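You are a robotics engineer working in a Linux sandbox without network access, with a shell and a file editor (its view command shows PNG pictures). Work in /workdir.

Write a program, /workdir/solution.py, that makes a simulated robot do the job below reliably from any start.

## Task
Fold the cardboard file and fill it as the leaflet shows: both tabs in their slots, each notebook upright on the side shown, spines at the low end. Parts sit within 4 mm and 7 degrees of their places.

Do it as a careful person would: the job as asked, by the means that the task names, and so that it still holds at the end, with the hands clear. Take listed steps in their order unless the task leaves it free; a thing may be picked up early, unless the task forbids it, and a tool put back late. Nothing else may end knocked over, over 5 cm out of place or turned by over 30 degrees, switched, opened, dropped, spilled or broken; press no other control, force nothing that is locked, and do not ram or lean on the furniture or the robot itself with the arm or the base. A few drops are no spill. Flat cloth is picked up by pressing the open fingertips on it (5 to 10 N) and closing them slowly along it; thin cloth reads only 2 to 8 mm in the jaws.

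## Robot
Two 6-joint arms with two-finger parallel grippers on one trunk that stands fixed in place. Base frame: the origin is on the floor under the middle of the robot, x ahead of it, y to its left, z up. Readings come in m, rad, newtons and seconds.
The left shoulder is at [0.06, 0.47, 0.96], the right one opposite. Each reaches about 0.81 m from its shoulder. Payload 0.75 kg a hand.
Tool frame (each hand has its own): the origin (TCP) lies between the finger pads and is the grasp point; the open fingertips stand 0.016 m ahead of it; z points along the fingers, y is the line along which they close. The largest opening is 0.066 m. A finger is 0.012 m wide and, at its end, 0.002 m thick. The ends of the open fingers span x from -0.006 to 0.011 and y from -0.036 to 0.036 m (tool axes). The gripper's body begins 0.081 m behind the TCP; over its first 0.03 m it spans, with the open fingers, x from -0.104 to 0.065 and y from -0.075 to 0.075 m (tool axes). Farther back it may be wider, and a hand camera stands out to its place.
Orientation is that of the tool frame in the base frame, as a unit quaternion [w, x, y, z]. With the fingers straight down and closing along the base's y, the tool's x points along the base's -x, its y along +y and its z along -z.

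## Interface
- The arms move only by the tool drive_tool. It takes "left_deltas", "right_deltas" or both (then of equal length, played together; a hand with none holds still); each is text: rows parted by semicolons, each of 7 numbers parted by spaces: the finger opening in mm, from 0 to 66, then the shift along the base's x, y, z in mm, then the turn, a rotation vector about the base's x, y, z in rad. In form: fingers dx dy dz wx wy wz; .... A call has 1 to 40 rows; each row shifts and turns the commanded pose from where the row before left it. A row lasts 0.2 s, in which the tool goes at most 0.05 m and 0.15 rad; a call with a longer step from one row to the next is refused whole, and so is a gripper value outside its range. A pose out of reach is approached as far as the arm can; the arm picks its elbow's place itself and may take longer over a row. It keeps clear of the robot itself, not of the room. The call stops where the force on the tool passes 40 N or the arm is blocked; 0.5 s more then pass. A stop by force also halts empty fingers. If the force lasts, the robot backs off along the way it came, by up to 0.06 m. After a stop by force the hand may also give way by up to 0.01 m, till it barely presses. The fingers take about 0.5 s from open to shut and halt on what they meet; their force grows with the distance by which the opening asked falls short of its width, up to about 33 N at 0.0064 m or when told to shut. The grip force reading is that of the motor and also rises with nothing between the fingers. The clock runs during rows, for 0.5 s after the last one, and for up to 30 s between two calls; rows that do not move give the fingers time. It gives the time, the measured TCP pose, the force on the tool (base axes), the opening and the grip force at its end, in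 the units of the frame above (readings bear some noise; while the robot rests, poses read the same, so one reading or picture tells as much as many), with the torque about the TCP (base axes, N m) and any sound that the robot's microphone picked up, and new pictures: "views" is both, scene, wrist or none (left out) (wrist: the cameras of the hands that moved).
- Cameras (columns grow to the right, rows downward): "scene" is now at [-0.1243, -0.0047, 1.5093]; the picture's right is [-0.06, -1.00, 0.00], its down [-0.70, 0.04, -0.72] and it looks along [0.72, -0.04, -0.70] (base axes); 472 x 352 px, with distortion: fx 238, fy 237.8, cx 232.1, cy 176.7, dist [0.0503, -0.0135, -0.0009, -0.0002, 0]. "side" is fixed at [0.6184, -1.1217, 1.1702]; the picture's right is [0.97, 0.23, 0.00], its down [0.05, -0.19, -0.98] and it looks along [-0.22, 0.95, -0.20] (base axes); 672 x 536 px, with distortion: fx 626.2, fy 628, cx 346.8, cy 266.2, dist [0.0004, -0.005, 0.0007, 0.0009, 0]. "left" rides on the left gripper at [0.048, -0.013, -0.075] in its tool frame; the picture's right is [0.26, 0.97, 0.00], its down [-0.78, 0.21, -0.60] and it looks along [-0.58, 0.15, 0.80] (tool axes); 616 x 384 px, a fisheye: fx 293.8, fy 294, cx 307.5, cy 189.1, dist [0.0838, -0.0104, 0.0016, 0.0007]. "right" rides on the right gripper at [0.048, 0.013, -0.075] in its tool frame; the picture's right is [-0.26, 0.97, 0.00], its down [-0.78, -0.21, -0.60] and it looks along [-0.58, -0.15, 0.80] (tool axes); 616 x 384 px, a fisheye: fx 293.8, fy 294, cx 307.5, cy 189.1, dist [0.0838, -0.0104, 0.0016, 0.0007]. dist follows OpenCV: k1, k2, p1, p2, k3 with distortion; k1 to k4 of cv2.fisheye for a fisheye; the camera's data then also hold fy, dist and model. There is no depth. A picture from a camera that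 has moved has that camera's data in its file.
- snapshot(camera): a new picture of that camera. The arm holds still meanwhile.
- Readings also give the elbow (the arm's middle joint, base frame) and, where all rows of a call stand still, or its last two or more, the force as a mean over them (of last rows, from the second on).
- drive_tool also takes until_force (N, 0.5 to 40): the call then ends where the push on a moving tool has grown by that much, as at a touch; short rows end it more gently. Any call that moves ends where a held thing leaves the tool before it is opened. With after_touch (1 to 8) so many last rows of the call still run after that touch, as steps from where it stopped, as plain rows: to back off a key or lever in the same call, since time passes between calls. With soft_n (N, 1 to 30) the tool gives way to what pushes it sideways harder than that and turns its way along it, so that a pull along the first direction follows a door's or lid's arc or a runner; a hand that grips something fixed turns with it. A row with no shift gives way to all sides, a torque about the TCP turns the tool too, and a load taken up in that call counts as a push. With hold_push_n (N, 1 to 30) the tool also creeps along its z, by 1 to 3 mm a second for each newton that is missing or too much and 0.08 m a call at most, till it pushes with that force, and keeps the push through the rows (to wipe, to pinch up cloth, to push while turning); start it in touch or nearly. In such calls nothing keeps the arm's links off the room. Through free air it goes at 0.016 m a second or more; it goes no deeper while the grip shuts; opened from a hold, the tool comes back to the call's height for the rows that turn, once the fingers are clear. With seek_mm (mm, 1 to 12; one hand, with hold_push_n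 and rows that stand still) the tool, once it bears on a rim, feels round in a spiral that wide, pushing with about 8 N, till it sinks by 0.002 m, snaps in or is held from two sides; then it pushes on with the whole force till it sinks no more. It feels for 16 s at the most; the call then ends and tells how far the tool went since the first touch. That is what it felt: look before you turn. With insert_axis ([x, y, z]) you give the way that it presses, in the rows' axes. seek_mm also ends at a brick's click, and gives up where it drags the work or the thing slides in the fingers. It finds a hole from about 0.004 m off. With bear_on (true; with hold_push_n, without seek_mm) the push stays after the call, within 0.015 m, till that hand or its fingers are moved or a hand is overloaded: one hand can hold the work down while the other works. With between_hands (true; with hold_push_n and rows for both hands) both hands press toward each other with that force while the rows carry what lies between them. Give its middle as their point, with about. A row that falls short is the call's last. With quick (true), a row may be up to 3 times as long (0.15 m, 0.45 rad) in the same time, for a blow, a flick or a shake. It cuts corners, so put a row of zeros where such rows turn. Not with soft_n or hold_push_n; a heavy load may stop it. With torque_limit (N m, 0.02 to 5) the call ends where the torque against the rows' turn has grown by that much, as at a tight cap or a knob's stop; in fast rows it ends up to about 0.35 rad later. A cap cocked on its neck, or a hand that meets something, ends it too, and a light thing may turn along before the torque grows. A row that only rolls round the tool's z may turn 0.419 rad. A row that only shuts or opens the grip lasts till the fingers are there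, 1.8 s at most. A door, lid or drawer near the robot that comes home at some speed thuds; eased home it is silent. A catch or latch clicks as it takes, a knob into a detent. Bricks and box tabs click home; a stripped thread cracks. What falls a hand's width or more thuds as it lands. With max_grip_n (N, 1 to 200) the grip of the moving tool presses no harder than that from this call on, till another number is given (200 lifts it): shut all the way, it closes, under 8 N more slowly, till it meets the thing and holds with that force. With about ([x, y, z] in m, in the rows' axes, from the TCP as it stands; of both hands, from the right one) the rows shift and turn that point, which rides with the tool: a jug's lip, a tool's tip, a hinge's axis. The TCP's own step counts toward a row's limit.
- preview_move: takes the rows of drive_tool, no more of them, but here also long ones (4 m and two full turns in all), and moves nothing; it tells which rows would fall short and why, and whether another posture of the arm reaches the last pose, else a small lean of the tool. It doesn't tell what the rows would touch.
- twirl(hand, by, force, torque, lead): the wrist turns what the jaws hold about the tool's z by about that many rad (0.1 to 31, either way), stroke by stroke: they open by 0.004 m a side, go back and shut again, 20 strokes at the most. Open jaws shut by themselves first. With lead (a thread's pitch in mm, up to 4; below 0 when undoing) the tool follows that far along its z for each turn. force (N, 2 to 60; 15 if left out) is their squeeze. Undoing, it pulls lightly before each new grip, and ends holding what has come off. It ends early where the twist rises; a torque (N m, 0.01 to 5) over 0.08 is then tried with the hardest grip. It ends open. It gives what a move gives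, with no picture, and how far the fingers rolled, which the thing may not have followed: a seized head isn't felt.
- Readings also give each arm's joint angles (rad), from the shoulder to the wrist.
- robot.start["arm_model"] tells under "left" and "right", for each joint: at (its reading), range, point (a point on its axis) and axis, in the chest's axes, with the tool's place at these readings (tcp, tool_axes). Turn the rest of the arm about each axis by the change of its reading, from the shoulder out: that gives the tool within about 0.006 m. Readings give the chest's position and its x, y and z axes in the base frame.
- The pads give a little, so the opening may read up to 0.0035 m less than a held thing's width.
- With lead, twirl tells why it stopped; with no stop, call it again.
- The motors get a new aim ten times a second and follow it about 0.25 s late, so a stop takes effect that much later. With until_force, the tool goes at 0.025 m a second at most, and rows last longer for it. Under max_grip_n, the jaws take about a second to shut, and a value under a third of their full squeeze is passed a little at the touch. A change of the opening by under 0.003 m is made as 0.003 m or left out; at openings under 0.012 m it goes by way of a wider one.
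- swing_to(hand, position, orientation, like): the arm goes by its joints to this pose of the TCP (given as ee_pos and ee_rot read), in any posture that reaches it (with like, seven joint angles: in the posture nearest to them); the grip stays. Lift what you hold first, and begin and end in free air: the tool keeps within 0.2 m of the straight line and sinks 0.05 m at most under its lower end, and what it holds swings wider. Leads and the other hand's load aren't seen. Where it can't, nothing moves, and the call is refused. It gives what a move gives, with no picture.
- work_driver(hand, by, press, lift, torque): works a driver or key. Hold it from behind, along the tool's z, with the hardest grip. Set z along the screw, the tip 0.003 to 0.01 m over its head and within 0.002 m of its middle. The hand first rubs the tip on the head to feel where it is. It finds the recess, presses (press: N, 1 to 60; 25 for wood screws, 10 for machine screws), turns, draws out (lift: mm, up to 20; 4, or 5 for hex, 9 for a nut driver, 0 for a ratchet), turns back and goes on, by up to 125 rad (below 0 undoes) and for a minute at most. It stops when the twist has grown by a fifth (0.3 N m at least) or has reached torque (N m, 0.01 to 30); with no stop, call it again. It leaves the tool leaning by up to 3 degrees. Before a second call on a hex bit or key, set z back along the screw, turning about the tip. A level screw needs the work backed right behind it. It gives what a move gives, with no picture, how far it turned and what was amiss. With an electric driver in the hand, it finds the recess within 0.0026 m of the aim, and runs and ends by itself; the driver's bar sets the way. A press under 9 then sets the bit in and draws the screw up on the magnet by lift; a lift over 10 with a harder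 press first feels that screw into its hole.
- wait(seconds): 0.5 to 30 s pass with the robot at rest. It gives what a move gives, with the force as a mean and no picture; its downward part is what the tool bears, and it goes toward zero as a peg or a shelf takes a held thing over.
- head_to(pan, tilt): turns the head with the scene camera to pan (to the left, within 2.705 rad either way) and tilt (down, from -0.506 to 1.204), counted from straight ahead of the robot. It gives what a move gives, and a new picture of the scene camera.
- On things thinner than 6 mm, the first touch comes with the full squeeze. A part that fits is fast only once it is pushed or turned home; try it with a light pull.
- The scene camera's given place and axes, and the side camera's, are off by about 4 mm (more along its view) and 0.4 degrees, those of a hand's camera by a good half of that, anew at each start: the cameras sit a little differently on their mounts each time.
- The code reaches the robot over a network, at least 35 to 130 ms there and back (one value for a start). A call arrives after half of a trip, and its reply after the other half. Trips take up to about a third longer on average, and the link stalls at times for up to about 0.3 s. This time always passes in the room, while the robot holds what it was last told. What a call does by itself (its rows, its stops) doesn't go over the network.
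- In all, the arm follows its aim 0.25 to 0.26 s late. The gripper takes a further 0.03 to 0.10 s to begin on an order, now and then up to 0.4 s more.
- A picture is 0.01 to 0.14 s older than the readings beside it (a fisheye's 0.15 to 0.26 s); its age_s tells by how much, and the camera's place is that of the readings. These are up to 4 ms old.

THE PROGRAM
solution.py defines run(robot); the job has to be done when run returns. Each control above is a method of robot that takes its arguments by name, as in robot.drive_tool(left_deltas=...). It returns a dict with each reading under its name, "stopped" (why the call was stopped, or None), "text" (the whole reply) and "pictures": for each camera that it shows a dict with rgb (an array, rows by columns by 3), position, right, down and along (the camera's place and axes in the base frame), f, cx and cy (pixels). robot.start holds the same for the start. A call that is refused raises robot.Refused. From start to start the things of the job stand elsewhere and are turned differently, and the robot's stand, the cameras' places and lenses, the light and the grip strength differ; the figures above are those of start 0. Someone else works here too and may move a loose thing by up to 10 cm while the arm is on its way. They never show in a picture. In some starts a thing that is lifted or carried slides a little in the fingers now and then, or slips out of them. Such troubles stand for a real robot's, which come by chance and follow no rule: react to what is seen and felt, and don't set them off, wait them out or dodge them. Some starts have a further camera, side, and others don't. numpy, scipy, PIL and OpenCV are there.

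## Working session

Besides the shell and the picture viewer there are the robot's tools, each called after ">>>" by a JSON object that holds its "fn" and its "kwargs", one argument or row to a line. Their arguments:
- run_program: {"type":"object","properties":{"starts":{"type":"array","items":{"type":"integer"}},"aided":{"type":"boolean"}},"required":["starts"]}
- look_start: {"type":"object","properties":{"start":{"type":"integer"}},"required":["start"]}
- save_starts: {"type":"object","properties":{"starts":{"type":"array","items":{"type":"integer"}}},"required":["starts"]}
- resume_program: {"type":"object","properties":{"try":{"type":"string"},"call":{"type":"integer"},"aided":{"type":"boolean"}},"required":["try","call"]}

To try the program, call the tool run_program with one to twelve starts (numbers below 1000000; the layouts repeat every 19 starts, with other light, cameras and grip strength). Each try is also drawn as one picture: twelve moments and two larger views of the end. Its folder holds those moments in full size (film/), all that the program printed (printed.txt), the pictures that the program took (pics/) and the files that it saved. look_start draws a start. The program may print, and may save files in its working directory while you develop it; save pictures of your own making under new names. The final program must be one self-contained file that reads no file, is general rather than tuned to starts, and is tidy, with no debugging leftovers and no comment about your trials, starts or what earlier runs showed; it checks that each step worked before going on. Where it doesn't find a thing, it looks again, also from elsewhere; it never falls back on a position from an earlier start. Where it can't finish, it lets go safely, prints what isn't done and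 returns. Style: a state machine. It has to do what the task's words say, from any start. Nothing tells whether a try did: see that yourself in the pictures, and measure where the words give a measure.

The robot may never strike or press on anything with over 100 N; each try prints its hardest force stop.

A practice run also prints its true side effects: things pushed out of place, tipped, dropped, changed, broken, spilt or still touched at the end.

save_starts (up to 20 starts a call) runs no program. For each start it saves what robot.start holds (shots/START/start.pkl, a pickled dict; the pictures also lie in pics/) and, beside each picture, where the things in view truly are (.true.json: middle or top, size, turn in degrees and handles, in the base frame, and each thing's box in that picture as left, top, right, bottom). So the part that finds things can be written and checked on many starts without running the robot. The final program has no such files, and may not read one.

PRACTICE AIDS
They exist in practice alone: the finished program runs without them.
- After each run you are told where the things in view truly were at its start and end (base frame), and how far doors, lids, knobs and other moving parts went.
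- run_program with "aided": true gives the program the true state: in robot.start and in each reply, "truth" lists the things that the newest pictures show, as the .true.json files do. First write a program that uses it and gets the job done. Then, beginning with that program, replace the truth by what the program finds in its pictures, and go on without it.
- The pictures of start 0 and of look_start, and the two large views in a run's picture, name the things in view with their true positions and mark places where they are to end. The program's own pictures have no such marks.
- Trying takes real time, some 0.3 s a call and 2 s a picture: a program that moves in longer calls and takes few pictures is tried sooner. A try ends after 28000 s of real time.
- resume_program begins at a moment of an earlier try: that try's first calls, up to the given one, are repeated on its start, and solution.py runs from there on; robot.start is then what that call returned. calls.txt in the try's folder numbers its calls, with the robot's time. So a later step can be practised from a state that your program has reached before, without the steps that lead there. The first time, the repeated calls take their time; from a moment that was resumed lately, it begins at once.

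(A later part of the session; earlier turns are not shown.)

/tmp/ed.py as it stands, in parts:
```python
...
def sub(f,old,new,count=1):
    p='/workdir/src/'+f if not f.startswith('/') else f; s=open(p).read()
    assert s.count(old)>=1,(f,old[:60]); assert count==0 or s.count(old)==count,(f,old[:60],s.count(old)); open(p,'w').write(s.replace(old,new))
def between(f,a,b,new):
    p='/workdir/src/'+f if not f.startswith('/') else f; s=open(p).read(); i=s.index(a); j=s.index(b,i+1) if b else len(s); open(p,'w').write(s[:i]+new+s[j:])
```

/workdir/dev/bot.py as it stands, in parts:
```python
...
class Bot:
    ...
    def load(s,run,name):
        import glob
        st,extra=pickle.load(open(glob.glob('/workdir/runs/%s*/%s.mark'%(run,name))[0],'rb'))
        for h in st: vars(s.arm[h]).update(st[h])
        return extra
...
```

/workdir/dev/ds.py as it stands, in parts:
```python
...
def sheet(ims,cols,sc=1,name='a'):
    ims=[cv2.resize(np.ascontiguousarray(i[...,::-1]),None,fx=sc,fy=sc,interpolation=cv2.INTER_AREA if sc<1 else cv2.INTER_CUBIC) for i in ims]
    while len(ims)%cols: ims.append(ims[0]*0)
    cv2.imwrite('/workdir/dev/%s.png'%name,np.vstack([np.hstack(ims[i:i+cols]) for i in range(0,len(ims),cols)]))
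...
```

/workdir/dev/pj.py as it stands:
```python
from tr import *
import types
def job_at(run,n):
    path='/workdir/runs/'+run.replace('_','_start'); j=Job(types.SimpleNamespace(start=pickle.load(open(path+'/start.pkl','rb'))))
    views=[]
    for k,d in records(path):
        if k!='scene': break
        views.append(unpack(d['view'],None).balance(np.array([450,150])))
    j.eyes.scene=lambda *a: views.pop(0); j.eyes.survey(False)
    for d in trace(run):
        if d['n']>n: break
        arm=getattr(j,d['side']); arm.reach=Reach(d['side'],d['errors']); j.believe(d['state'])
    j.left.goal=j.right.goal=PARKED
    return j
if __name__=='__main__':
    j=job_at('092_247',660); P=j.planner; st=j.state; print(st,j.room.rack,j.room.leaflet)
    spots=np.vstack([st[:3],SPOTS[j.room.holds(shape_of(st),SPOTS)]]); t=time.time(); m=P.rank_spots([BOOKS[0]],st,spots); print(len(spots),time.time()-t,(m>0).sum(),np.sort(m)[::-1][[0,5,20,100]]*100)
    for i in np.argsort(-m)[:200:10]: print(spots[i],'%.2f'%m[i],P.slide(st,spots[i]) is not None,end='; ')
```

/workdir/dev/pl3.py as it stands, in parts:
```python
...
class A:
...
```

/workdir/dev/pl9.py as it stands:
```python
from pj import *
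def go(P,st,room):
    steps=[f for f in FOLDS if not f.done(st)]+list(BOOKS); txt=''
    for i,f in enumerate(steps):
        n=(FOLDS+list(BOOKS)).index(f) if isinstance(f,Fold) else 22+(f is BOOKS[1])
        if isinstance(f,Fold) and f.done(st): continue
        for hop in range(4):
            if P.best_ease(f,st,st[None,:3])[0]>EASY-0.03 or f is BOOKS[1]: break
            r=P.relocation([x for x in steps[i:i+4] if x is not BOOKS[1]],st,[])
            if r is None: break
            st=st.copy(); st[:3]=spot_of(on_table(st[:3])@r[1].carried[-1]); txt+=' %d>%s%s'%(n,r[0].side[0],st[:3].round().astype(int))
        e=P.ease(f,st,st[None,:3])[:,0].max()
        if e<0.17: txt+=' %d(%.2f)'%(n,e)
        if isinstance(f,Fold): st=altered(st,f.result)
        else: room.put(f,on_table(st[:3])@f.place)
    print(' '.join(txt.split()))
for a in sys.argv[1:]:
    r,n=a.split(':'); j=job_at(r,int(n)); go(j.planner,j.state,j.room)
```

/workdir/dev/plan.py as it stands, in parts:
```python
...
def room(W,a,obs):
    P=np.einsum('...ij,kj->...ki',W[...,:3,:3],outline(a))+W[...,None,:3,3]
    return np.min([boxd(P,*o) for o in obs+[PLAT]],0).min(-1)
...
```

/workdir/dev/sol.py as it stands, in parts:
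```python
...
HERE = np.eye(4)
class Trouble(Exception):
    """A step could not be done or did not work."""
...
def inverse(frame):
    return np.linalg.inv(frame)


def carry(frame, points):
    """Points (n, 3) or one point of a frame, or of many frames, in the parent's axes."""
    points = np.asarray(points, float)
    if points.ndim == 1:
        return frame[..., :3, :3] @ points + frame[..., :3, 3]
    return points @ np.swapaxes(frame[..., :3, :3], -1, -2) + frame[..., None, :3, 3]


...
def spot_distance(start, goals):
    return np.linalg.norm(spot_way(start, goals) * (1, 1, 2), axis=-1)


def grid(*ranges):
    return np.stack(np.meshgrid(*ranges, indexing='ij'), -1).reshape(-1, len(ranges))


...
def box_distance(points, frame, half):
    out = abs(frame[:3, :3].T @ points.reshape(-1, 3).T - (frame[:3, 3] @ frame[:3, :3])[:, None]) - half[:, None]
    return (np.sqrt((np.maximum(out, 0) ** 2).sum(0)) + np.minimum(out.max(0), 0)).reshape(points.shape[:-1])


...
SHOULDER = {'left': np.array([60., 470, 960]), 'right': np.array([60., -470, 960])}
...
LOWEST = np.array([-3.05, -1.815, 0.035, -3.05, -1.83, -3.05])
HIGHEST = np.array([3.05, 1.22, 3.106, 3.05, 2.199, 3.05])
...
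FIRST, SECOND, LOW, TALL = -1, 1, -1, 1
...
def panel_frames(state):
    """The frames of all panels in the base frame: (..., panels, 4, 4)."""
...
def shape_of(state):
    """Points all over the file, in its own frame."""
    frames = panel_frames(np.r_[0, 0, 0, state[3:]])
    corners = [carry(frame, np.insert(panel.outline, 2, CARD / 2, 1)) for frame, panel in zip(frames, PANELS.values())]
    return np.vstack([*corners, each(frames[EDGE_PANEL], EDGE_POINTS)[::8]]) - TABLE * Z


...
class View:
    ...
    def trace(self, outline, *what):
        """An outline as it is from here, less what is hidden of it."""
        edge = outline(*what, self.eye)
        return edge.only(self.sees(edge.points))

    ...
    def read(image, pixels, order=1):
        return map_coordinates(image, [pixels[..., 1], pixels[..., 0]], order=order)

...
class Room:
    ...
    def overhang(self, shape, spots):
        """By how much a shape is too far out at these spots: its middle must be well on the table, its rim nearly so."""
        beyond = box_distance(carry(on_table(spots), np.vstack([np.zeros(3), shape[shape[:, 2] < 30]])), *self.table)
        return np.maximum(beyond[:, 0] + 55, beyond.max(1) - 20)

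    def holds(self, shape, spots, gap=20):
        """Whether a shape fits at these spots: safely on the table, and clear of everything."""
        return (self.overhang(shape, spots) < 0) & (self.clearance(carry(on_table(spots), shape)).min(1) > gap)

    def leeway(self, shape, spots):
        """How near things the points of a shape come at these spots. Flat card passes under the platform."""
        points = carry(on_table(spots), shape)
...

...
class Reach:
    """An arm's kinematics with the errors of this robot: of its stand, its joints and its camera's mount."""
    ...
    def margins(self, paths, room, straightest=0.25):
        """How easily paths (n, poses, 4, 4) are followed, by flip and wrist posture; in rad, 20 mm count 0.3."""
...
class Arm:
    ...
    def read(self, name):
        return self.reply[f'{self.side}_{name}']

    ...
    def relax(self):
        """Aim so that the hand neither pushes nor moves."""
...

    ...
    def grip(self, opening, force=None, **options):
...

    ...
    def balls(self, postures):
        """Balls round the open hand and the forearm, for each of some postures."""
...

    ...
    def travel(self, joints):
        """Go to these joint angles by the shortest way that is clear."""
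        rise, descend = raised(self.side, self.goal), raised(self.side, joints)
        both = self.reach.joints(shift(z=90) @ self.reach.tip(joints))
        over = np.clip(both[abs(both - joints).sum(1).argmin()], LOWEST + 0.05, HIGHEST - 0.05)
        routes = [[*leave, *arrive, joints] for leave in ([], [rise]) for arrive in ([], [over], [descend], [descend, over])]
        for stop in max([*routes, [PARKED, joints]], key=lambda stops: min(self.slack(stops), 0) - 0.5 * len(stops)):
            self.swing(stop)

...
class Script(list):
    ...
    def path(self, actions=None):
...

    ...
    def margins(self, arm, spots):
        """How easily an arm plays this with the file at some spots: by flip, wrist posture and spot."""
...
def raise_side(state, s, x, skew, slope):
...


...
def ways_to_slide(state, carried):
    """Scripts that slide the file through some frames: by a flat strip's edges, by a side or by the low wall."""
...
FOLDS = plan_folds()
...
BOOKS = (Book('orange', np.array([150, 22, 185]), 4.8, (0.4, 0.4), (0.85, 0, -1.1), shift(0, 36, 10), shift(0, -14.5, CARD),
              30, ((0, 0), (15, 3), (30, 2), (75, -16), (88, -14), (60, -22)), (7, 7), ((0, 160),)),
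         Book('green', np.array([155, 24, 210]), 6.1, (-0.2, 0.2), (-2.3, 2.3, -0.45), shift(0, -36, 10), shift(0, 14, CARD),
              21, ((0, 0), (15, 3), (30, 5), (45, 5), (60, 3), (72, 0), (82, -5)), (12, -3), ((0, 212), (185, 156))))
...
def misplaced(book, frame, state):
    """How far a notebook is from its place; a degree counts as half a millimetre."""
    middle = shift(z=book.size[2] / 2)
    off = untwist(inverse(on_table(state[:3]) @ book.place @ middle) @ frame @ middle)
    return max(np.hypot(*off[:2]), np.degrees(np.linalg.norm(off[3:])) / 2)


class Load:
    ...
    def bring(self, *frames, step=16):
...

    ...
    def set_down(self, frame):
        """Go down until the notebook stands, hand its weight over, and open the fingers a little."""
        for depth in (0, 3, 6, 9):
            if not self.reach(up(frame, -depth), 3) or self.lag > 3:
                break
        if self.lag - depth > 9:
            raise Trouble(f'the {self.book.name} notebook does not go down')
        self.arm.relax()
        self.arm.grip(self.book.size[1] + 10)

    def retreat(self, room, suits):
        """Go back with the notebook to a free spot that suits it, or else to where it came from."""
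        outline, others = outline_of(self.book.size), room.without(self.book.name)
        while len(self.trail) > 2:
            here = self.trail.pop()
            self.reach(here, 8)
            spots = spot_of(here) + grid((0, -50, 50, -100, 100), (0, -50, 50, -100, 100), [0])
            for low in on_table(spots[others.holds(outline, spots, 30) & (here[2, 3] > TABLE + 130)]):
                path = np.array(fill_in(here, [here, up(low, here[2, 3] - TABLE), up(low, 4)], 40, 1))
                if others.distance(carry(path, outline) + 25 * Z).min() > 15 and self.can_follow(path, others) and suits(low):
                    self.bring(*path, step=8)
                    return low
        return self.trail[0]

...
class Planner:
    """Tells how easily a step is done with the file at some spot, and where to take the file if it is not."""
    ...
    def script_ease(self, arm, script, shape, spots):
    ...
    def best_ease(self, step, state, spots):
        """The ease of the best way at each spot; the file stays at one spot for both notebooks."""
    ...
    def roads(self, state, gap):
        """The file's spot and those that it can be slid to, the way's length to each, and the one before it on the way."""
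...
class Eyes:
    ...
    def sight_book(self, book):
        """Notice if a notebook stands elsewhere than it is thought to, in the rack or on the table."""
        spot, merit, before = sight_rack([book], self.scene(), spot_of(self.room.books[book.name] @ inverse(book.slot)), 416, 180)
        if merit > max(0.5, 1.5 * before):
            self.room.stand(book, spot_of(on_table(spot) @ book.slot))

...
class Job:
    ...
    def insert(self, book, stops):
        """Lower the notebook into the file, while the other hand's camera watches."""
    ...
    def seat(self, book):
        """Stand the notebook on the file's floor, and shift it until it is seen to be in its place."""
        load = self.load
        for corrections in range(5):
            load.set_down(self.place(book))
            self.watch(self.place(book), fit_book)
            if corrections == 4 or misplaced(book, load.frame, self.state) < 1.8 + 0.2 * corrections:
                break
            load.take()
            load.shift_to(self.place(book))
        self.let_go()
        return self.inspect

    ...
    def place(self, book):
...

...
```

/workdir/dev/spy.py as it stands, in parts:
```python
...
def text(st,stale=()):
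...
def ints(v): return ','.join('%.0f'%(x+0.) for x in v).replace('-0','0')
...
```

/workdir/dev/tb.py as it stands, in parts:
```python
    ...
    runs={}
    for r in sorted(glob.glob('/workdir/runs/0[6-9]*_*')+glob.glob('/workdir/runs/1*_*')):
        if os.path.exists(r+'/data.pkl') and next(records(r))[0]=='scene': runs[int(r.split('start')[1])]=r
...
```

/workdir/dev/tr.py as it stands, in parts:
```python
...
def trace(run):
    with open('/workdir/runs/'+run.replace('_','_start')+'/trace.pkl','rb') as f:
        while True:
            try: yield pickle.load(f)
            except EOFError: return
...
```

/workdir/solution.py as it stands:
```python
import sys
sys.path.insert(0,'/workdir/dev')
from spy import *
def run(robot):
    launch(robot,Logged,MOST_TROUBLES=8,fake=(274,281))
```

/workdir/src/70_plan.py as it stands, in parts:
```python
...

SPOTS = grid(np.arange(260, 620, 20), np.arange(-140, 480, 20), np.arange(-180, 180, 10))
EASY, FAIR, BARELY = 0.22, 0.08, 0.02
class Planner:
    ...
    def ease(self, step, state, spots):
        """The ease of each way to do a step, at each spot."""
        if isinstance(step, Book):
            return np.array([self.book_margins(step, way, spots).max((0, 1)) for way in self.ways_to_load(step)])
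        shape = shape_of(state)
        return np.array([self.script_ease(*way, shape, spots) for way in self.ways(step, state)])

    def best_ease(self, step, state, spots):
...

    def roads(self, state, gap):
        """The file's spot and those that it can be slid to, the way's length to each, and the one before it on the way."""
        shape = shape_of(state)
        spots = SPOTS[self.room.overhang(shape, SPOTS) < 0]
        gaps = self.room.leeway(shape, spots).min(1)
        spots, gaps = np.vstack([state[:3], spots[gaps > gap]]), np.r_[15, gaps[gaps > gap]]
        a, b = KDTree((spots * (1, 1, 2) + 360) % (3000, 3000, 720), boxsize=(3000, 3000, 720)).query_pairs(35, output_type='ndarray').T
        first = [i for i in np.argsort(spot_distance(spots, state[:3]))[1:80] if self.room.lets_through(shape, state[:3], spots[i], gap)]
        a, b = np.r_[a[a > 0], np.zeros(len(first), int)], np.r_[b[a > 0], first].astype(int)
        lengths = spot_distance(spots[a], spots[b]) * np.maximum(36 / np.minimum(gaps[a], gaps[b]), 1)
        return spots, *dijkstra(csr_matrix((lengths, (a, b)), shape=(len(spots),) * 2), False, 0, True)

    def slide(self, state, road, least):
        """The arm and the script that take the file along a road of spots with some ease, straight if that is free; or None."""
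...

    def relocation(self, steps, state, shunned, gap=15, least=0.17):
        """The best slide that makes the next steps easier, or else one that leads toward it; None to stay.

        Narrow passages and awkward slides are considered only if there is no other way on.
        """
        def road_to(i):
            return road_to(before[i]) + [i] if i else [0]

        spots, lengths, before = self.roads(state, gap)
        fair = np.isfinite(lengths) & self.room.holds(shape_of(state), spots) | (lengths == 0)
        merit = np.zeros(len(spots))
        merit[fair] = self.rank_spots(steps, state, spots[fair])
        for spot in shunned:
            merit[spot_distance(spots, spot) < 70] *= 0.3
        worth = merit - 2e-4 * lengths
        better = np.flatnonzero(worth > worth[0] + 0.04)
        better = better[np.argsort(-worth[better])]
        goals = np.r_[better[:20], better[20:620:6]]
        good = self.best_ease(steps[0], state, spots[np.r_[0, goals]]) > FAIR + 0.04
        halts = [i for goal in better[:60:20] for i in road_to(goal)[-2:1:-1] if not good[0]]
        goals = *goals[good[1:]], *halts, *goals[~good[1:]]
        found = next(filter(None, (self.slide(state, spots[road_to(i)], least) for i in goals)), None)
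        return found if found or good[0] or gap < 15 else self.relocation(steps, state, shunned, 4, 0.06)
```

```bash
cd /workdir && ls runs/099_start301 runs/099_start301/film; sed -n '619,621p' runs/099_start301/calls.txt | cut -c1-300; python3 - <<'EOF'
import sys; sys.path.insert(0,'dev')
from pj import *
j=job_at('099_301',617)
for d in trace('099_301'):
    if d['n'] in (619,630):
        a=j.left; B=a.balls([d['joints']])[0]; print(B.round()); 
        for n,b in j.room.things.items(): print(n,(box_distance(B[:,:3],*b)-B[:,3]).min().round(),end='; ')
        break
EOF
```

```text
runs/099_start301:
calls.txt
data.pkl
data1.pkl
data2.pkl
data3.pkl
film
film.png
out.txt
pics
printed.txt
solution.py
start.pkl
trace.pkl

runs/099_start301/film:
00_0s.png
01_86s.png
02_206s.png
03_361s.png
04_531s.png
05_697s.png
06_916s.png
07_1180s.png
08_1285s.png
09_1382s.png
10_1631s.png
11_1776s.png
619 1185.7 s swing_to
620 1186.6 s swing_to
621 1187.4 s drive_tool
[[ 621.  294. 1061.   26.]
 [ 521.  276. 1103.   26.]
 [ 571.  285. 1082.   26.]
 [ 557.  364. 1082.   30.]
 [ 575.  236. 1069.   22.]
 [ 588.  291. 1124.   40.]
 [ 610.  298. 1179.   45.]
 [ 554.  275. 1036.   20.]
 [ 566.  274.  972.    8.]
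 [ 588.  281. 1005.   18.]
 [ 502.  263.  999.    8.]
 [ 508.  266. 1038.   18.]
 [ 333.  385. 1069.   45.]
 [ 388.  368. 1091.   45.]
 [ 444.  350. 1113.   45.]
 [ 499.  333. 1135.   45.]
 [ 554.  316. 1157.   45.]
 [ 609.  299. 1179.   45.]]
platform 241.0; mast 413.0; rack 283.0; orange 233.0; green 267.0; leaflet 89.0; wall 130.0; ('clutter', 0) 282.0; ('clutter', 1) 255.0; 
```

View /workdir/runs/099_start301/film.png

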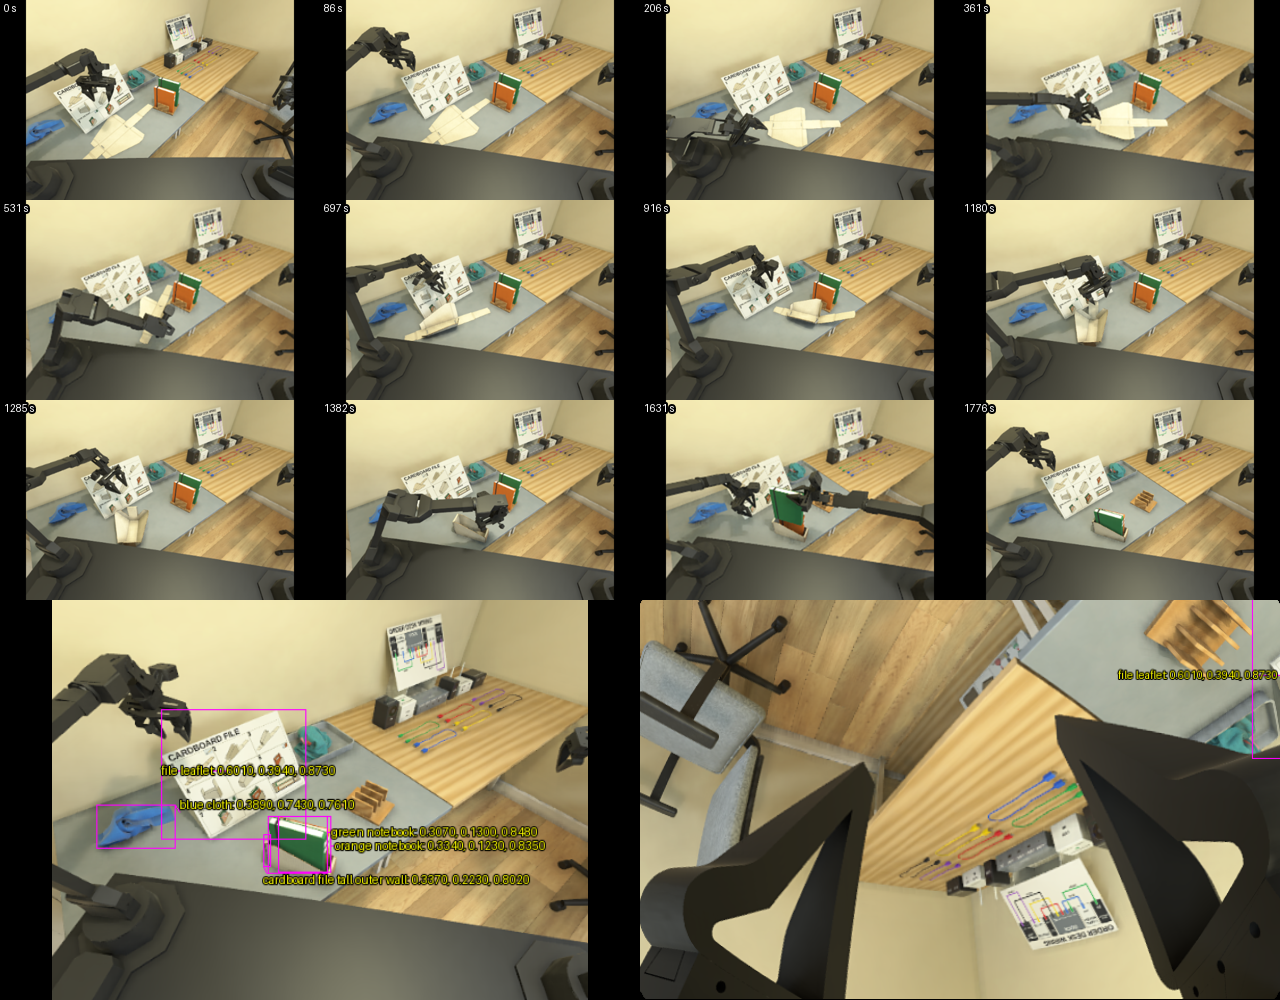

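```bash
cd /workdir && cat > dev/pq.py <<'EOF'
from tr import *
rows=[]
for r in sorted(glob.glob('runs/09[2-9]_*')+glob.glob('runs/1*_*')):
    if not os.path.exists(r+'/trace.pkl'): continue
    for d in trace(os.path.basename(r).replace('start','')):
        g,q=d['goal'],d['joints']
        if g[4]>1.95 and (q[4]-g[4]<-0.018 or g[4]>2.1): print(os.path.basename(r)[:3]+r[-4:],d['n'],d['side'][0],'g%.2f q%.2f roll %.2f elbow %.2f'%(g[4],q[4],g[5],g[2]),ints(d['force']),d['control'][:5],d['fn'][0][:6],d['doing'][:15])
EOF
python3 dev/pq.py | awk 'NR<60'
```

```text
092t250 446 l g2.12 q2.13 roll -1.58 elbow 1.19 -6,7,-3 swing travel fold second low
092t250 898 l g2.14 q2.14 roll -0.73 elbow 0.62 -3,13,-6 swing travel orange:(15, 3),
092t250 997 l g2.12 q2.13 roll 0.03 elbow 0.71 -2,13,-6 swing travel green:(15, 3),(
092t250 1008 l g2.15 q2.12 roll 0.64 elbow 0.19 -1,3,-2 swing travel (look)
094t247 761 r g2.11 q2.12 roll -1.86 elbow 0.82 0,1,-10 drive reach green:(82, -5),
094t247 762 r g2.15 q2.16 roll -1.64 elbow 0.65 -5,2,-8 drive reach green:(82, -5),
094t248 385 l g2.15 q2.15 roll -0.47 elbow 0.74 -2,11,-3 swing travel fold second low
094t248 786 l g2.01 q1.99 roll 0.59 elbow 0.21 -1,4,-1 swing travel orange
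094t248 993 l g1.97 q1.95 roll 1.01 elbow 0.21 -3,5,-2 swing travel (look)
094t256 333 l g2.15 q2.15 roll 0.32 elbow 0.99 4,-10,2 swing travel fold second tal
095t211 799 l g2.13 q2.08 roll 0.95 elbow 0.20 -3,6,-3 swing travel (look)
095t233 628 l g2.10 q2.11 roll -0.33 elbow 0.59 -10,10,-8 swing travel slide l 320,0,1
095t235 323 l g2.15 q2.16 roll 1.94 elbow 0.54 -14,6,-4 swing travel fold second tal
095t235 372 l g2.15 q2.15 roll -0.90 elbow 1.29 -1,1,-3 swing travel fold second low
095t235 925 l g2.15 q2.14 roll 1.25 elbow 0.20 -2,1,1 swing travel (look)
096t236 370 l g2.15 q2.15 roll -1.06 elbow 1.09 -1,10,-4 swing travel fold first tall
096t239 311 l g2.15 q2.15 roll 2.02 elbow 0.69 -13,4,-4 swing travel fold second tal
096t239 378 l g2.15 q2.15 roll -0.53 elbow 1.30 1,0,-3 swing travel fold second low
096t240 291 l g2.14 q2.15 roll 1.69 elbow 0.67 -14,7,-4 swing travel fold second tal
096t240 1021 l g1.98 q1.95 roll 1.72 elbow 0.20 0,7,-2 swing travel (look)
097t257 995 r g2.15 q2.15 roll -1.65 elbow 0.45 -6,-12,-6 swing travel (look)
097t261 149 l g2.00 q1.97 roll -2.00 elbow 0.20 -6,4,-1 swing travel lift second sid
097t261 611 l g2.15 q2.15 roll -1.09 elbow 1.04 -1,0,-5 swing travel slide l 400,180
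097t261 766 l g2.11 q2.11 roll 1.68 elbow 0.54 1,0,2 swing travel orange:(75, -16
097t261 859 l g2.15 q2.12 roll 0.41 elbow 0.20 -1,2,-5 swing travel green:(72, 0),(
097t261 862 l g2.14 q2.14 roll -1.61 elbow 0.65 -9,3,-10 swing travel green:(72, 0),(
097t261 941 l g2.15 q2.16 roll -0.87 elbow 0.60 -8,10,-9 swing travel (look)
098t262 691 r g2.06 q2.01 roll 2.02 elbow 0.20 -3,-7,-3 swing travel (look)
098t265 773 l g2.15 q2.15 roll -0.45 elbow 0.48 -11,6,-5 swing travel (look)
099t274 750 l g2.15 q2.12 roll 0.26 elbow 0.20 0,6,-1 swing travel stand first sid
099t274 835 l g2.15 q2.14 roll -0.85 elbow 0.20 0,3,-1 swing swing orange:(75, -16
099t274 955 l g2.15 q2.14 roll -1.36 elbow 0.20 0,3,-2 swing travel green:(72, 0),(
099t274 958 l g2.07 q2.04 roll -1.78 elbow 0.20 -3,1,-2 swing travel green:(72, 0),(
099t274 1145 l g1.95 q1.92 roll 0.10 elbow 0.20 -2,4,-3 swing swing green:(72, 0),(
099t279 327 l g2.11 q2.12 roll -2.55 elbow 0.65 -6,11,-5 swing travel fold second tal
099t281 295 l g2.15 q2.15 roll 2.06 elbow 0.85 -10,3,-3 swing travel fold second tal
099t281 1168 r g2.25 q2.19 roll 0.29 elbow 1.05 -5,-8,-10 drive reach green:(30, 5),(
099t281 1210 r g2.13 q2.12 roll 0.25 elbow 1.28 1,2,-6 drive reach green:(30, 5),(
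099t281 1222 l g2.15 q2.18 roll 0.12 elbow 0.35 -2,3,-4 swing travel green:(30, 5),(
099t301 619 l g2.14 q2.04 roll 2.25 elbow 0.48 -29,6,-19 swing travel latch tall wall
099t301 621 l g2.04 q2.02 roll 2.25 elbow 0.47 -8,2,-9 swing swing latch tall wall
099t301 622 l g2.04 q2.02 roll 2.25 elbow 0.47 -7,1,-8 drive let_go latch tall wall
099t301 630 l g2.14 q2.05 roll 2.25 elbow 0.50 -28,7,-18 swing travel latch tall wall
099t301 790 l g2.15 q2.12 roll -1.62 elbow 0.19 -1,4,-3 swing travel orange:(75, -16
099t301 831 l g2.15 q2.14 roll -0.27 elbow 0.65 -3,12,-5 swing travel orange:(75, -16
```

```bash
cd /workdir && cat > dev/edit.py <<'EOF'
from ed import *
sub('55_arm',"over = np.clip(both[abs(both - joints).sum(1).argmin()], LOWEST + 0.05, HIGHEST - 0.05)","over = np.clip(both[abs(both - joints).sum(1).argmin()], np.minimum(LOWEST + 0.25, joints), np.maximum(HIGHEST - 0.25, joints))")
sub('75_eyes',"@ inverse(book.slot)), 416, 180)","@ inverse(book.slot)), 416, 78)")
sub('65_books','''        """Go down until the notebook stands, hand its weight over, and open the fingers a little."""''','''        """Go down until the notebook stands, hand its weight over and open the fingers a little; false if it stood early."""''')
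sub('65_books','''        if self.lag - depth > 9:
            raise Trouble(f'the {self.book.name} notebook does not go down')
        self.arm.relax()
        self.arm.grip(self.book.size[1] + 10)
''','''        early = self.lag - depth > 9
        self.arm.relax()
        self.arm.grip(self.book.size[1] + 10)
        return not early
''')
sub('65_books',"self.bring(*path, step=8)","self.bring(*path[:-1], step=8)")
sub('80_job','''            load.set_down(self.place(book))
            self.watch''','''            if not load.set_down(self.place(book)):
                break
            self.watch''')
sub('65_books','''return max(np.hypot(*off[:2]), np.degrees(np.linalg.norm(off[3:])) / 2)''','''return max(np.hypot(*off[:2]), abs(off[2]) - 3, np.degrees(np.linalg.norm(off[3:])) / 2)''')
EOF
python3 dev/edit.py && python3 dev/build.py; cat > dev/pl10.py <<'EOF'
from pl3 import *
st,room,el,er,i=pickle.load(open(sys.argv[1],'rb')); P=Planner(room,A('left',room),A('right',room)); P.left.partner,P.right.partner=P.right,P.left; P.left.reach=Reach('left',el); P.right.reach=Reach('right',er)
steps=(FOLDS+list(BOOKS))[i:]; shape=shape_of(st)
spots,lengths,before=P.roads(st,4); fair=np.isfinite(lengths)&room.holds(shape,spots)
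print(text(st),steps[0].name,len(spots),np.isfinite(lengths).sum(),fair.sum(),'leeway',room.leeway(shape,st[None,:3]).min(),'overhang',room.overhang(shape,st[None,:3]))
print([(round(s.margins(a,st[None,:3]).max(),2)) for a in (P.left,P.right) for s in ways_to_slide(st,np.array([HERE]))],st[3:])
if fair.any():
    e=P.best_ease(steps[0],st,spots[fair]); o=np.argsort(-e)[:4]
    for k in o: print(spots[fair][k],'%.2f'%e[k],'%.0f'%lengths[fair][k],end='; ')
EOF
python3 dev/pl10.py /tmp/dead_7_109.pkl;  python3 dev/pl10.py /tmp/dead_7_119.pkl; grep -n "def sight_rack" -A22 src/68_survey.py; grep -n "def fit_held_book" -B22 -A16 src/*.py | cut -d- -f3- | cut -c1-170
```

```text
@370,468,-103 F 22/28/0 S 17/32/-3 L 1/0/0 T 1/1/1 raise the first side 689 249 86 leeway 33.50898425298891 overhang [-84.8]
[np.float64(0.7), np.float64(0.59), np.float64(0.53), np.float64(0.47), np.float64(0.49), np.float64(0.47), np.float64(0.65), np.float64(0.62), np.float64(0.39), np.float64(-0.25), np.float64(-0.25), np.float64(-0.25), np.float64(-0.25), np.float64(-0.25), np.float64(-0.25), np.float64(-0.25), np.float64(-0.25), np.float64(0.14)] [21.9 28.2 -0.4 17.3 32.  -2.9  1.3  1.1  1.   1.4 -0.4 -0.1]
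[ 400.  460. -120.] 0.00 91; [340. 420. -80.] -0.01 111; [340. 460. -70.] -0.01 117; [340. 460. -80.] -0.01 93; @358,365,-96 F 21/39/1 S 23/30/0 L 0/1/2 T 1/2/-2 raise the first side 759 296 127 leeway 29.338893431436986 overhang [-84.8]
[np.float64(0.53), np.float64(0.72), np.float64(0.45), np.float64(0.51), np.float64(0.48), np.float64(0.53), np.float64(0.8), np.float64(0.52), np.float64(-0.07), np.float64(-0.25), np.float64(-0.25), np.float64(0.18), np.float64(-0.25), np.float64(-0.25), np.float64(-0.25), np.float64(-0.25), np.float64(0.18), np.float64(-0.07)] [20.8 39.4  1.1 23.5 29.6 -0.1  1.3  1.7 -1.8  0.3  1.1  2.2]
[ 380.  460. -110.] -0.00 149; [340. 460. -80.] -0.01 145; [340. 380. -90.] -0.01 63; [340. 400. -90.] -0.01 97; 48:def sight_rack(books, view, spot, reach, turn):
49-    """Where the rack stands, by the notebooks in it; and how much of their colour bears out that spot and the one given."""
50-    def merit(spots, _=None):
51-        frames, total = on_table(spots), 0
52-        for (middles, normals), own in zip(map(book_patches, books), colours):
53-            points = carry(frames, middles)
54-            areas = np.maximum((carry(pose(frames[:, :3, :3]), normals) * unit(view.eye - points)).sum(-1), 0)
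55-            own, any_colour = (view.read(image, view.project(points)) for image in (own, sum(colours)))
56-            total += (areas * (own - 0.3 * (1 - any_colour))).sum(1)
57-        return total / 1000
58-
59-    def outline(eye):
60-        return Contour(*map(np.concatenate, zip(*[book_outline(book, rough @ book.slot, eye) for book in books])))
61-
62-    colours = [colour_of(book, view) for book in books]
63-    rough = on_table(search_spots(merit, spot, reach, turn)[0])
64-    boxes = [standing(rough, RACK), *[standing(rough @ book.slot, book.size) for book in books]]
65-    best = match_outline([view.seeing(-0.4 * view.blue).but(boxes=boxes)], outline, spot_of(rough), 24, 12)[0]
66-    return best, *merit(np.array([best, spot]))
67-
68-
69-def fit_book(views, book, frame):
70-    """The frame of a notebook that stands near the one given: upright, unless it is clearly seen to stand otherwise."""
    rough = on_table(search_spots(merit, spot, reach, turn)[0])
    boxes = [standing(rough, RACK), *[standing(rough @ book.slot, book.size) for book in books]]
    best = match_outline([view.seeing(-0.4 * view.blue).but(boxes=boxes)], outline, spot_of(rough), 24, 12)[0]
    return best, *merit(np.array([best, spot]))


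def fit_book(views, book, frame):
    """The frame of a notebook that stands near the one given: upright, unless it is clearly seen to stand otherwise."""
    def fit(stance, spread):
        matched = match_outline(views, partial(book_outline, book, on_table(spot) @ stance), spot, 32, 12)[0]
        return [snap(views, partial(book_outline, book, start), start @ middle, spread) for start in on_table([spot, matched]) @ stance]

    spot, middle = spot_of(frame), shift(z=book.size[2] / 2)
    upright, _, share = max(fit(shift(z=frame[2, 3] - TABLE), freedom((6, 6, 0.3), (0.1, 0.1, 4))), key=lambda fit: len(fit[1]))
    if share < 0.75:
        stances = [shift(z=10), *[hinge((np.sign(pitch) * book.size[0] / 2, 0, 0), Y, pitch) for pitch in (0, -4, 4, -9, 9)]]
        askew, _, better = max((one for stance in stances for one in fit(stance, freedom(6, 4))), key=lambda fit: len(fit[1]))
        if better > max(share + 0.2, 0.55):
            return askew @ inverse(middle)
    return upright @ inverse(middle)


src/68_survey.py:85:def fit_held_book(views, book, frame):
    """The same for a notebook that may have sunk in the fingers, or turned in them."""
    grip = shift(z=book.size[2] - book.depth)
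    slips = pose(origin=grid(np.arange(-20, 21, 4), np.arange(-4, 5, 4), np.arange(-20, 9, 4)))
    slips = (frame @ grip @ slips[:, None] @ hinge((0, 0, 0), Y, np.arange(-20, 21, 2))).reshape(-1, 4, 4) @ inverse(frame @ grip)
    merit = sum(view.evidence(view.trace(book_outline, book, frame).only(slice(None, None, 2)), slips, 3.5).sum(1) for view in views)
    frame = slips[merit.argmax()] @ frame
    return snap(views, partial(book_outline, book, frame), frame @ grip, freedom((6, 3, 4), (0.5, 4, 0.7)))[0] @ inverse(grip)


def book_shown(views, book, frame):
    """The share of a notebook's outline that is there, and how firmly that places it along and across."""
    _, slopes, share = snap(views, partial(book_outline, book, frame), frame, freedom(0.01, 0.01), (3,))
    return share, (slopes[:, :2] ** 2).sum(0).min()


def find_blank(views):
```

```bash
cd /workdir && cat >> dev/pl10.py <<'EOF'
allfree=SPOTS[room.holds(shape,SPOTS)]; e=P.best_ease(steps[0],st,allfree); G=allfree[e>0.15]; d=spot_distance(G,st[:3]); o=np.argsort(d)[:6]; print('\nnearest good',G[o].tolist())
im=np.full((1000,1300,3),255,np.uint8); px=lambda p:np.int32(np.stack([900-p[...,1],1000-p[...,0]],-1))
for name,(F,h) in [*room.things.items(),('table',room.table)]: cv2.polylines(im,[cv2.convexHull(px(carry(F,grid((-1,1),(-1,1),(-1,1))*h)))],True,(0,0,0))
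for sp,c in ((st[:3],(255,0,0)),(G[o[0]],(0,160,0))):
    for F,p in zip(panel_frames(np.r_[sp,st[3:]]),PANELS.values()): cv2.polylines(im,[px(carry(F,np.insert(p.outline,2,0,1)))],True,c)
for p in px(spots[np.isfinite(lengths)]): cv2.circle(im,tuple(map(int,p)),3,(0,0,255))
sheet([im],1,0.55)
EOF
python3 dev/pl10.py /tmp/dead_7_119.pkl | tail -1; python3 dev/pl3.py 7
```

```text
nearest good [[380, 360, 120], [380, 380, 120], [380, 400, 120], [380, 420, 120], [380, 440, 120], [380, 460, 120]]
7 [375 308 -78]: 1>l[380 460 -110] 4>l[400 460 -120] 4:6(0.13) 7>l[300 460 -100] 10>l[360 460 -90] 16>l[380 240 -70] 18>l[360 120 80] 22>l[260 40 80] 22:((15,3),(0,160),(0))(0.41) 23:((30,5),(0,212),(0))(0.54) 39s
```

View /workdir/dev/a.png

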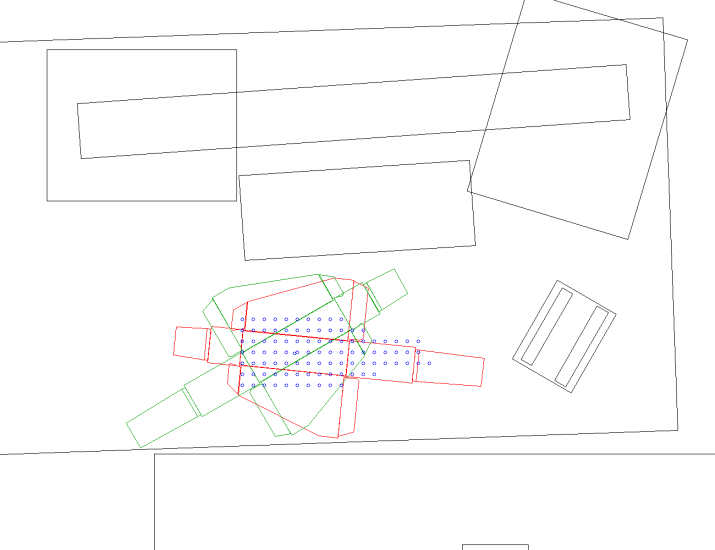

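```bash
cd /workdir && cat > dev/pl11.py <<'EOF'
from pl3 import *
import sol
sol.SPOTS=grid(np.arange(260, 620, 20), np.arange(-140, 720, 20), np.arange(-180, 180, 10))
st,room,el,er,i=pickle.load(open(sys.argv[1],'rb')); P=Planner(room,A('left',room),A('right',room)); P.left.partner,P.right.partner=P.right,P.left; P.left.reach=Reach('left',el); P.right.reach=Reach('right',er)
shape=shape_of(st); spots,lengths,before=P.roads(st,15); S=spots[np.isfinite(lengths)&room.holds(shape,spots)]; print(len(S))
for arm in (P.left,P.right):
  for slope in (55,65,72):
    t=''
    for x,skew in ((45,20),(70,0),(45,40),(70,-20),(45,60),(70,-40),(70,-60)):
        e=P.script_ease(arm,raise_side(st,FIRST,x,skew,slope),shape,S); near=S[:,1]<470
        if e.max()>0.05: t+=' (%d,%d) %.2f %.2f@%s'%(x,skew,e[near].max(),e.max(),S[e.argmax()].astype(int).tolist())
    print(arm.side,slope,t)
EOF
python3 dev/pl11.py /tmp/dead_7_119.pkl; python3 dev/pl11.py /tmp/dead_7_109.pkl; grep -l "start" /dev/null; for r in runs/09*_start*; do s=${r##*start}; if [ $((s%19)) = 7 ]; then echo $r; grep -E "slide|raise first|RECOVER" $r/out.txt | cut -c1-60 | head -6; fi; done
```

```text
426
left 55  (45,20) -0.28 0.69@[360, 700, -110] (70,0) -0.34 0.66@[420, 700, -120] (45,40) -0.01 0.35@[400, 700, -90] (70,-20) -0.00 0.39@[480, 700, -130] (70,-40) -0.02 0.25@[480, 700, -110] (70,-60) -0.00 0.12@[460, 600, -90]
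left 65  (45,20) -0.05 0.77@[380, 700, -110] (70,0) -0.05 0.68@[420, 700, -120] (45,40) -0.02 0.30@[380, 680, -100] (70,-20) -0.15 0.39@[480, 700, -130] (70,-40) 0.08 0.38@[500, 640, -110] (70,-60) -0.00 0.12@[420, 580, -80]
left 72  (45,20) -0.05 0.72@[380, 700, -110] (70,0) -0.08 0.71@[440, 700, -130] (45,40) 0.07 0.26@[360, 700, -100] (70,-20) 0.01 0.37@[440, 700, -130] (70,-40) 0.21 0.46@[460, 700, -90] (70,-60) -0.00 0.12@[420, 580, -80]
right 55 
right 65 
right 72 
367
left 55  (45,20) -0.28 0.67@[360, 700, -110] (70,0) -0.40 0.66@[420, 700, -120] (45,40) -0.01 0.35@[400, 700, -90] (70,-20) -0.38 0.40@[480, 700, -130] (70,-40) -0.05 0.24@[480, 700, -110] (70,-60) -0.00 0.12@[420, 580, -80]
left 65  (45,20) -0.04 0.76@[380, 700, -110] (70,0) -0.20 0.67@[420, 700, -120] (45,40) 0.00 0.31@[380, 680, -100] (70,-20) -0.13 0.40@[480, 700, -130] (70,-40) -0.01 0.43@[480, 620, -100] (70,-60) -0.00 0.12@[420, 580, -80]
left 72  (45,20) -0.02 0.73@[380, 700, -110] (70,0) -0.05 0.70@[440, 700, -130] (45,40) 0.14 0.27@[360, 700, -100] (70,-20) -0.04 0.36@[440, 700, -130] (70,-40) 0.08 0.54@[460, 600, -90] (70,-60) -0.00 0.12@[400, 580, -80]
right 55 
right 65 
right 72 
runs/095_start235
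 154 slide l 400,460,-120         @401,459,-120 F 20/29/0 S 
 172 slide l 320,460,-60          @324,459,-60 F 19/29/0 S 2
 190 slide l 400,460,-120         @401,456,-121 F 19/29/0 S 
 213 raise first side:6(0.21)     @397,450,-120 F 50/29/0 S 
 280 slide l 380,440,-90          @382,440,-90 F 62/16/0 S 4
 431 slide l 360,220,-70          @361,222,-70 F 59/65/63 S 
```

```bash
cd /workdir && cat > dev/edit.py <<'EOF'
from ed import *
sub('70_plan',"np.arange(-140, 480, 20)","np.arange(-140, 660, 20)")
sub('70_plan',"def roads(self, state, gap):","def roads(self, state, daring):")
sub('70_plan',"""        shape = shape_of(state)
        spots = SPOTS[self.room.overhang(shape, SPOTS) < 0]
""","""        shape, gap = shape_of(state), 4 if daring else 15
        spots = SPOTS[(self.room.overhang(shape, SPOTS) < 0) & (daring | (SPOTS[:, 1] < SHOULDER['left'][1]))]
""")
sub('70_plan',"shunned, gap=15, least=0.17):","shunned, daring=False):")
sub('70_plan',"Narrow passages and awkward slides are considered only if there is no other way on.","Narrow passages, outlying spots and awkward slides are dared only if there is no other way on.")
sub('70_plan',"self.roads(state, gap)","self.roads(state, daring)")
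between('70_plan',"        halts = [i for goal",None,"""        good_here, goals, makeshifts = good[0], goals[good[1:]], goals[~good[1:] & daring]
        halts = [i for goal in goals[:40:15] for i in road_to(goal)[-2:1:-1] if not good_here]
        slides = (self.slide(state, spots[road_to(i)], 0.06 if daring else 0.17) for i in (*goals, *halts, *makeshifts))
        found = next(filter(None, slides), None)
        return found if found or good_here or daring else self.relocation(steps, state, shunned, True)
""")
EOF
python3 dev/edit.py && python3 dev/build.py; tail -32 src/70_plan.py; sed -i 's/P.roads(st,[0-9]*)/P.roads(st,True)/' dev/pl6.py dev/pl10.py; cat > dev/pl12.py <<'EOF'
from pl3 import *
exec(open('/workdir/dev/pl9.py').read().split('for a in sys')[0].split('\n',1)[1])
for f in sys.argv[1:]:
    st,room,el,er,i=pickle.load(open(f,'rb')); P=Planner(room,A('left',room),A('right',room)); P.left.partner,P.right.partner=P.right,P.left; P.left.reach=Reach('left',el); P.right.reach=Reach('right',er)
    go(P,st,room)
EOF
python3 dev/pl12.py /tmp/dead_7_119.pkl /tmp/dead_7_109.pkl & python3 dev/pl9.py 098_282:215; wait
```

```text
    def slide(self, state, road, least):
        """The arm and the script that take the file along a road of spots with some ease, straight if that is free; or None."""
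        if self.room.lets_through(shape_of(state), road[0], road[-1], 15):
            road = road[0] + spot_way(road[0], road[-1]) * np.linspace(0, 1, 8)[:, None]
        scripts = ways_to_slide(state, inverse(on_table(road[0])) @ on_table(road))
        ways = ((arm, script) for arm in (self.left, self.right) for script in scripts)
        return next((way for way in ways if way[1].margins(way[0], road[:1]).max() > least), None)

    def relocation(self, steps, state, shunned, daring=False):
        """The best slide that makes the next steps easier, or else one that leads toward it; None to stay.

        Narrow passages, outlying spots and awkward slides are dared only if there is no other way on.
        """
        def road_to(i):
            return road_to(before[i]) + [i] if i else [0]

        spots, lengths, before = self.roads(state, daring)
        fair = np.isfinite(lengths) & self.room.holds(shape_of(state), spots) | (lengths == 0)
        merit = np.zeros(len(spots))
        merit[fair] = self.rank_spots(steps, state, spots[fair])
        for spot in shunned:
            merit[spot_distance(spots, spot) < 70] *= 0.3
        worth = merit - 2e-4 * lengths
        better = np.flatnonzero(worth > worth[0] + 0.04)
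        better = better[np.argsort(-worth[better])]
        goals = np.r_[better[:20], better[20:620:6]]
        good = self.best_ease(steps[0], state, spots[np.r_[0, goals]]) > FAIR + 0.04
        good_here, goals, makeshifts = good[0], goals[good[1:]], goals[~good[1:] & daring]
        halts = [i for goal in goals[:40:15] for i in road_to(goal)[-2:1:-1] if not good_here]
        slides = (self.slide(state, spots[road_to(i)], 0.06 if daring else 0.17) for i in (*goals, *halts, *makeshifts))
        found = next(filter(None, slides), None)
        return found if found or good_here or daring else self.relocation(steps, state, shunned, True)
4>l[340 280 -60] 4>l[380 200 -20] 6>l[460 140 -10] 7>l[360 180 -70] 11>l[420 160 -20] 15>l[ 400 120 -100] 19>l[380 80 90]
4>l[ 400 640 -120] 9>l[380 460 -90] 16>l[380 240 -70] 18>l[380 160 100] 22>l[280 40 70]
4>l[ 400 640 -110] 9>l[380 460 -90] 16>l[400 240 -70] 18>l[360 120 80] 22>l[280 40 70]
```

```bash
cd /workdir && cp -r src dev/src_099; cp dev/sol.py solution.py; wc solution.py; pkill -f pl8.py; (OMP_NUM_THREADS=1 nice -n 15 timeout 2500 python3 dev/pl8.py 200 7 2 3 4 5 6 7 10 11 12 15 16 17 18 > dev/mc1.txt 2>&1 &); cat > dev/end.py <<'EOF'
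"""judge an end state from the pasted truth: file x y yaw, orange x y yaw, green x y yaw (m, deg)"""
import sys,numpy as np
for a in sys.argv[1:]:
    v=np.array(a.split(','),float).reshape(3,3); c,s=np.cos(np.radians(v[0,2])),np.sin(np.radians(v[0,2]))
    print([(round(float(1000*((b-v[0])[:2]@(c,s))),1),round(float(1000*((b-v[0])[:2]@(-s,c))-y),1),float((b[2]-v[0,2]+180)%360-180)) for b,y in ((v[1],-14.5),(v[2],14))])
EOF
```

```text
  2533  15546 126927 solution.py
```

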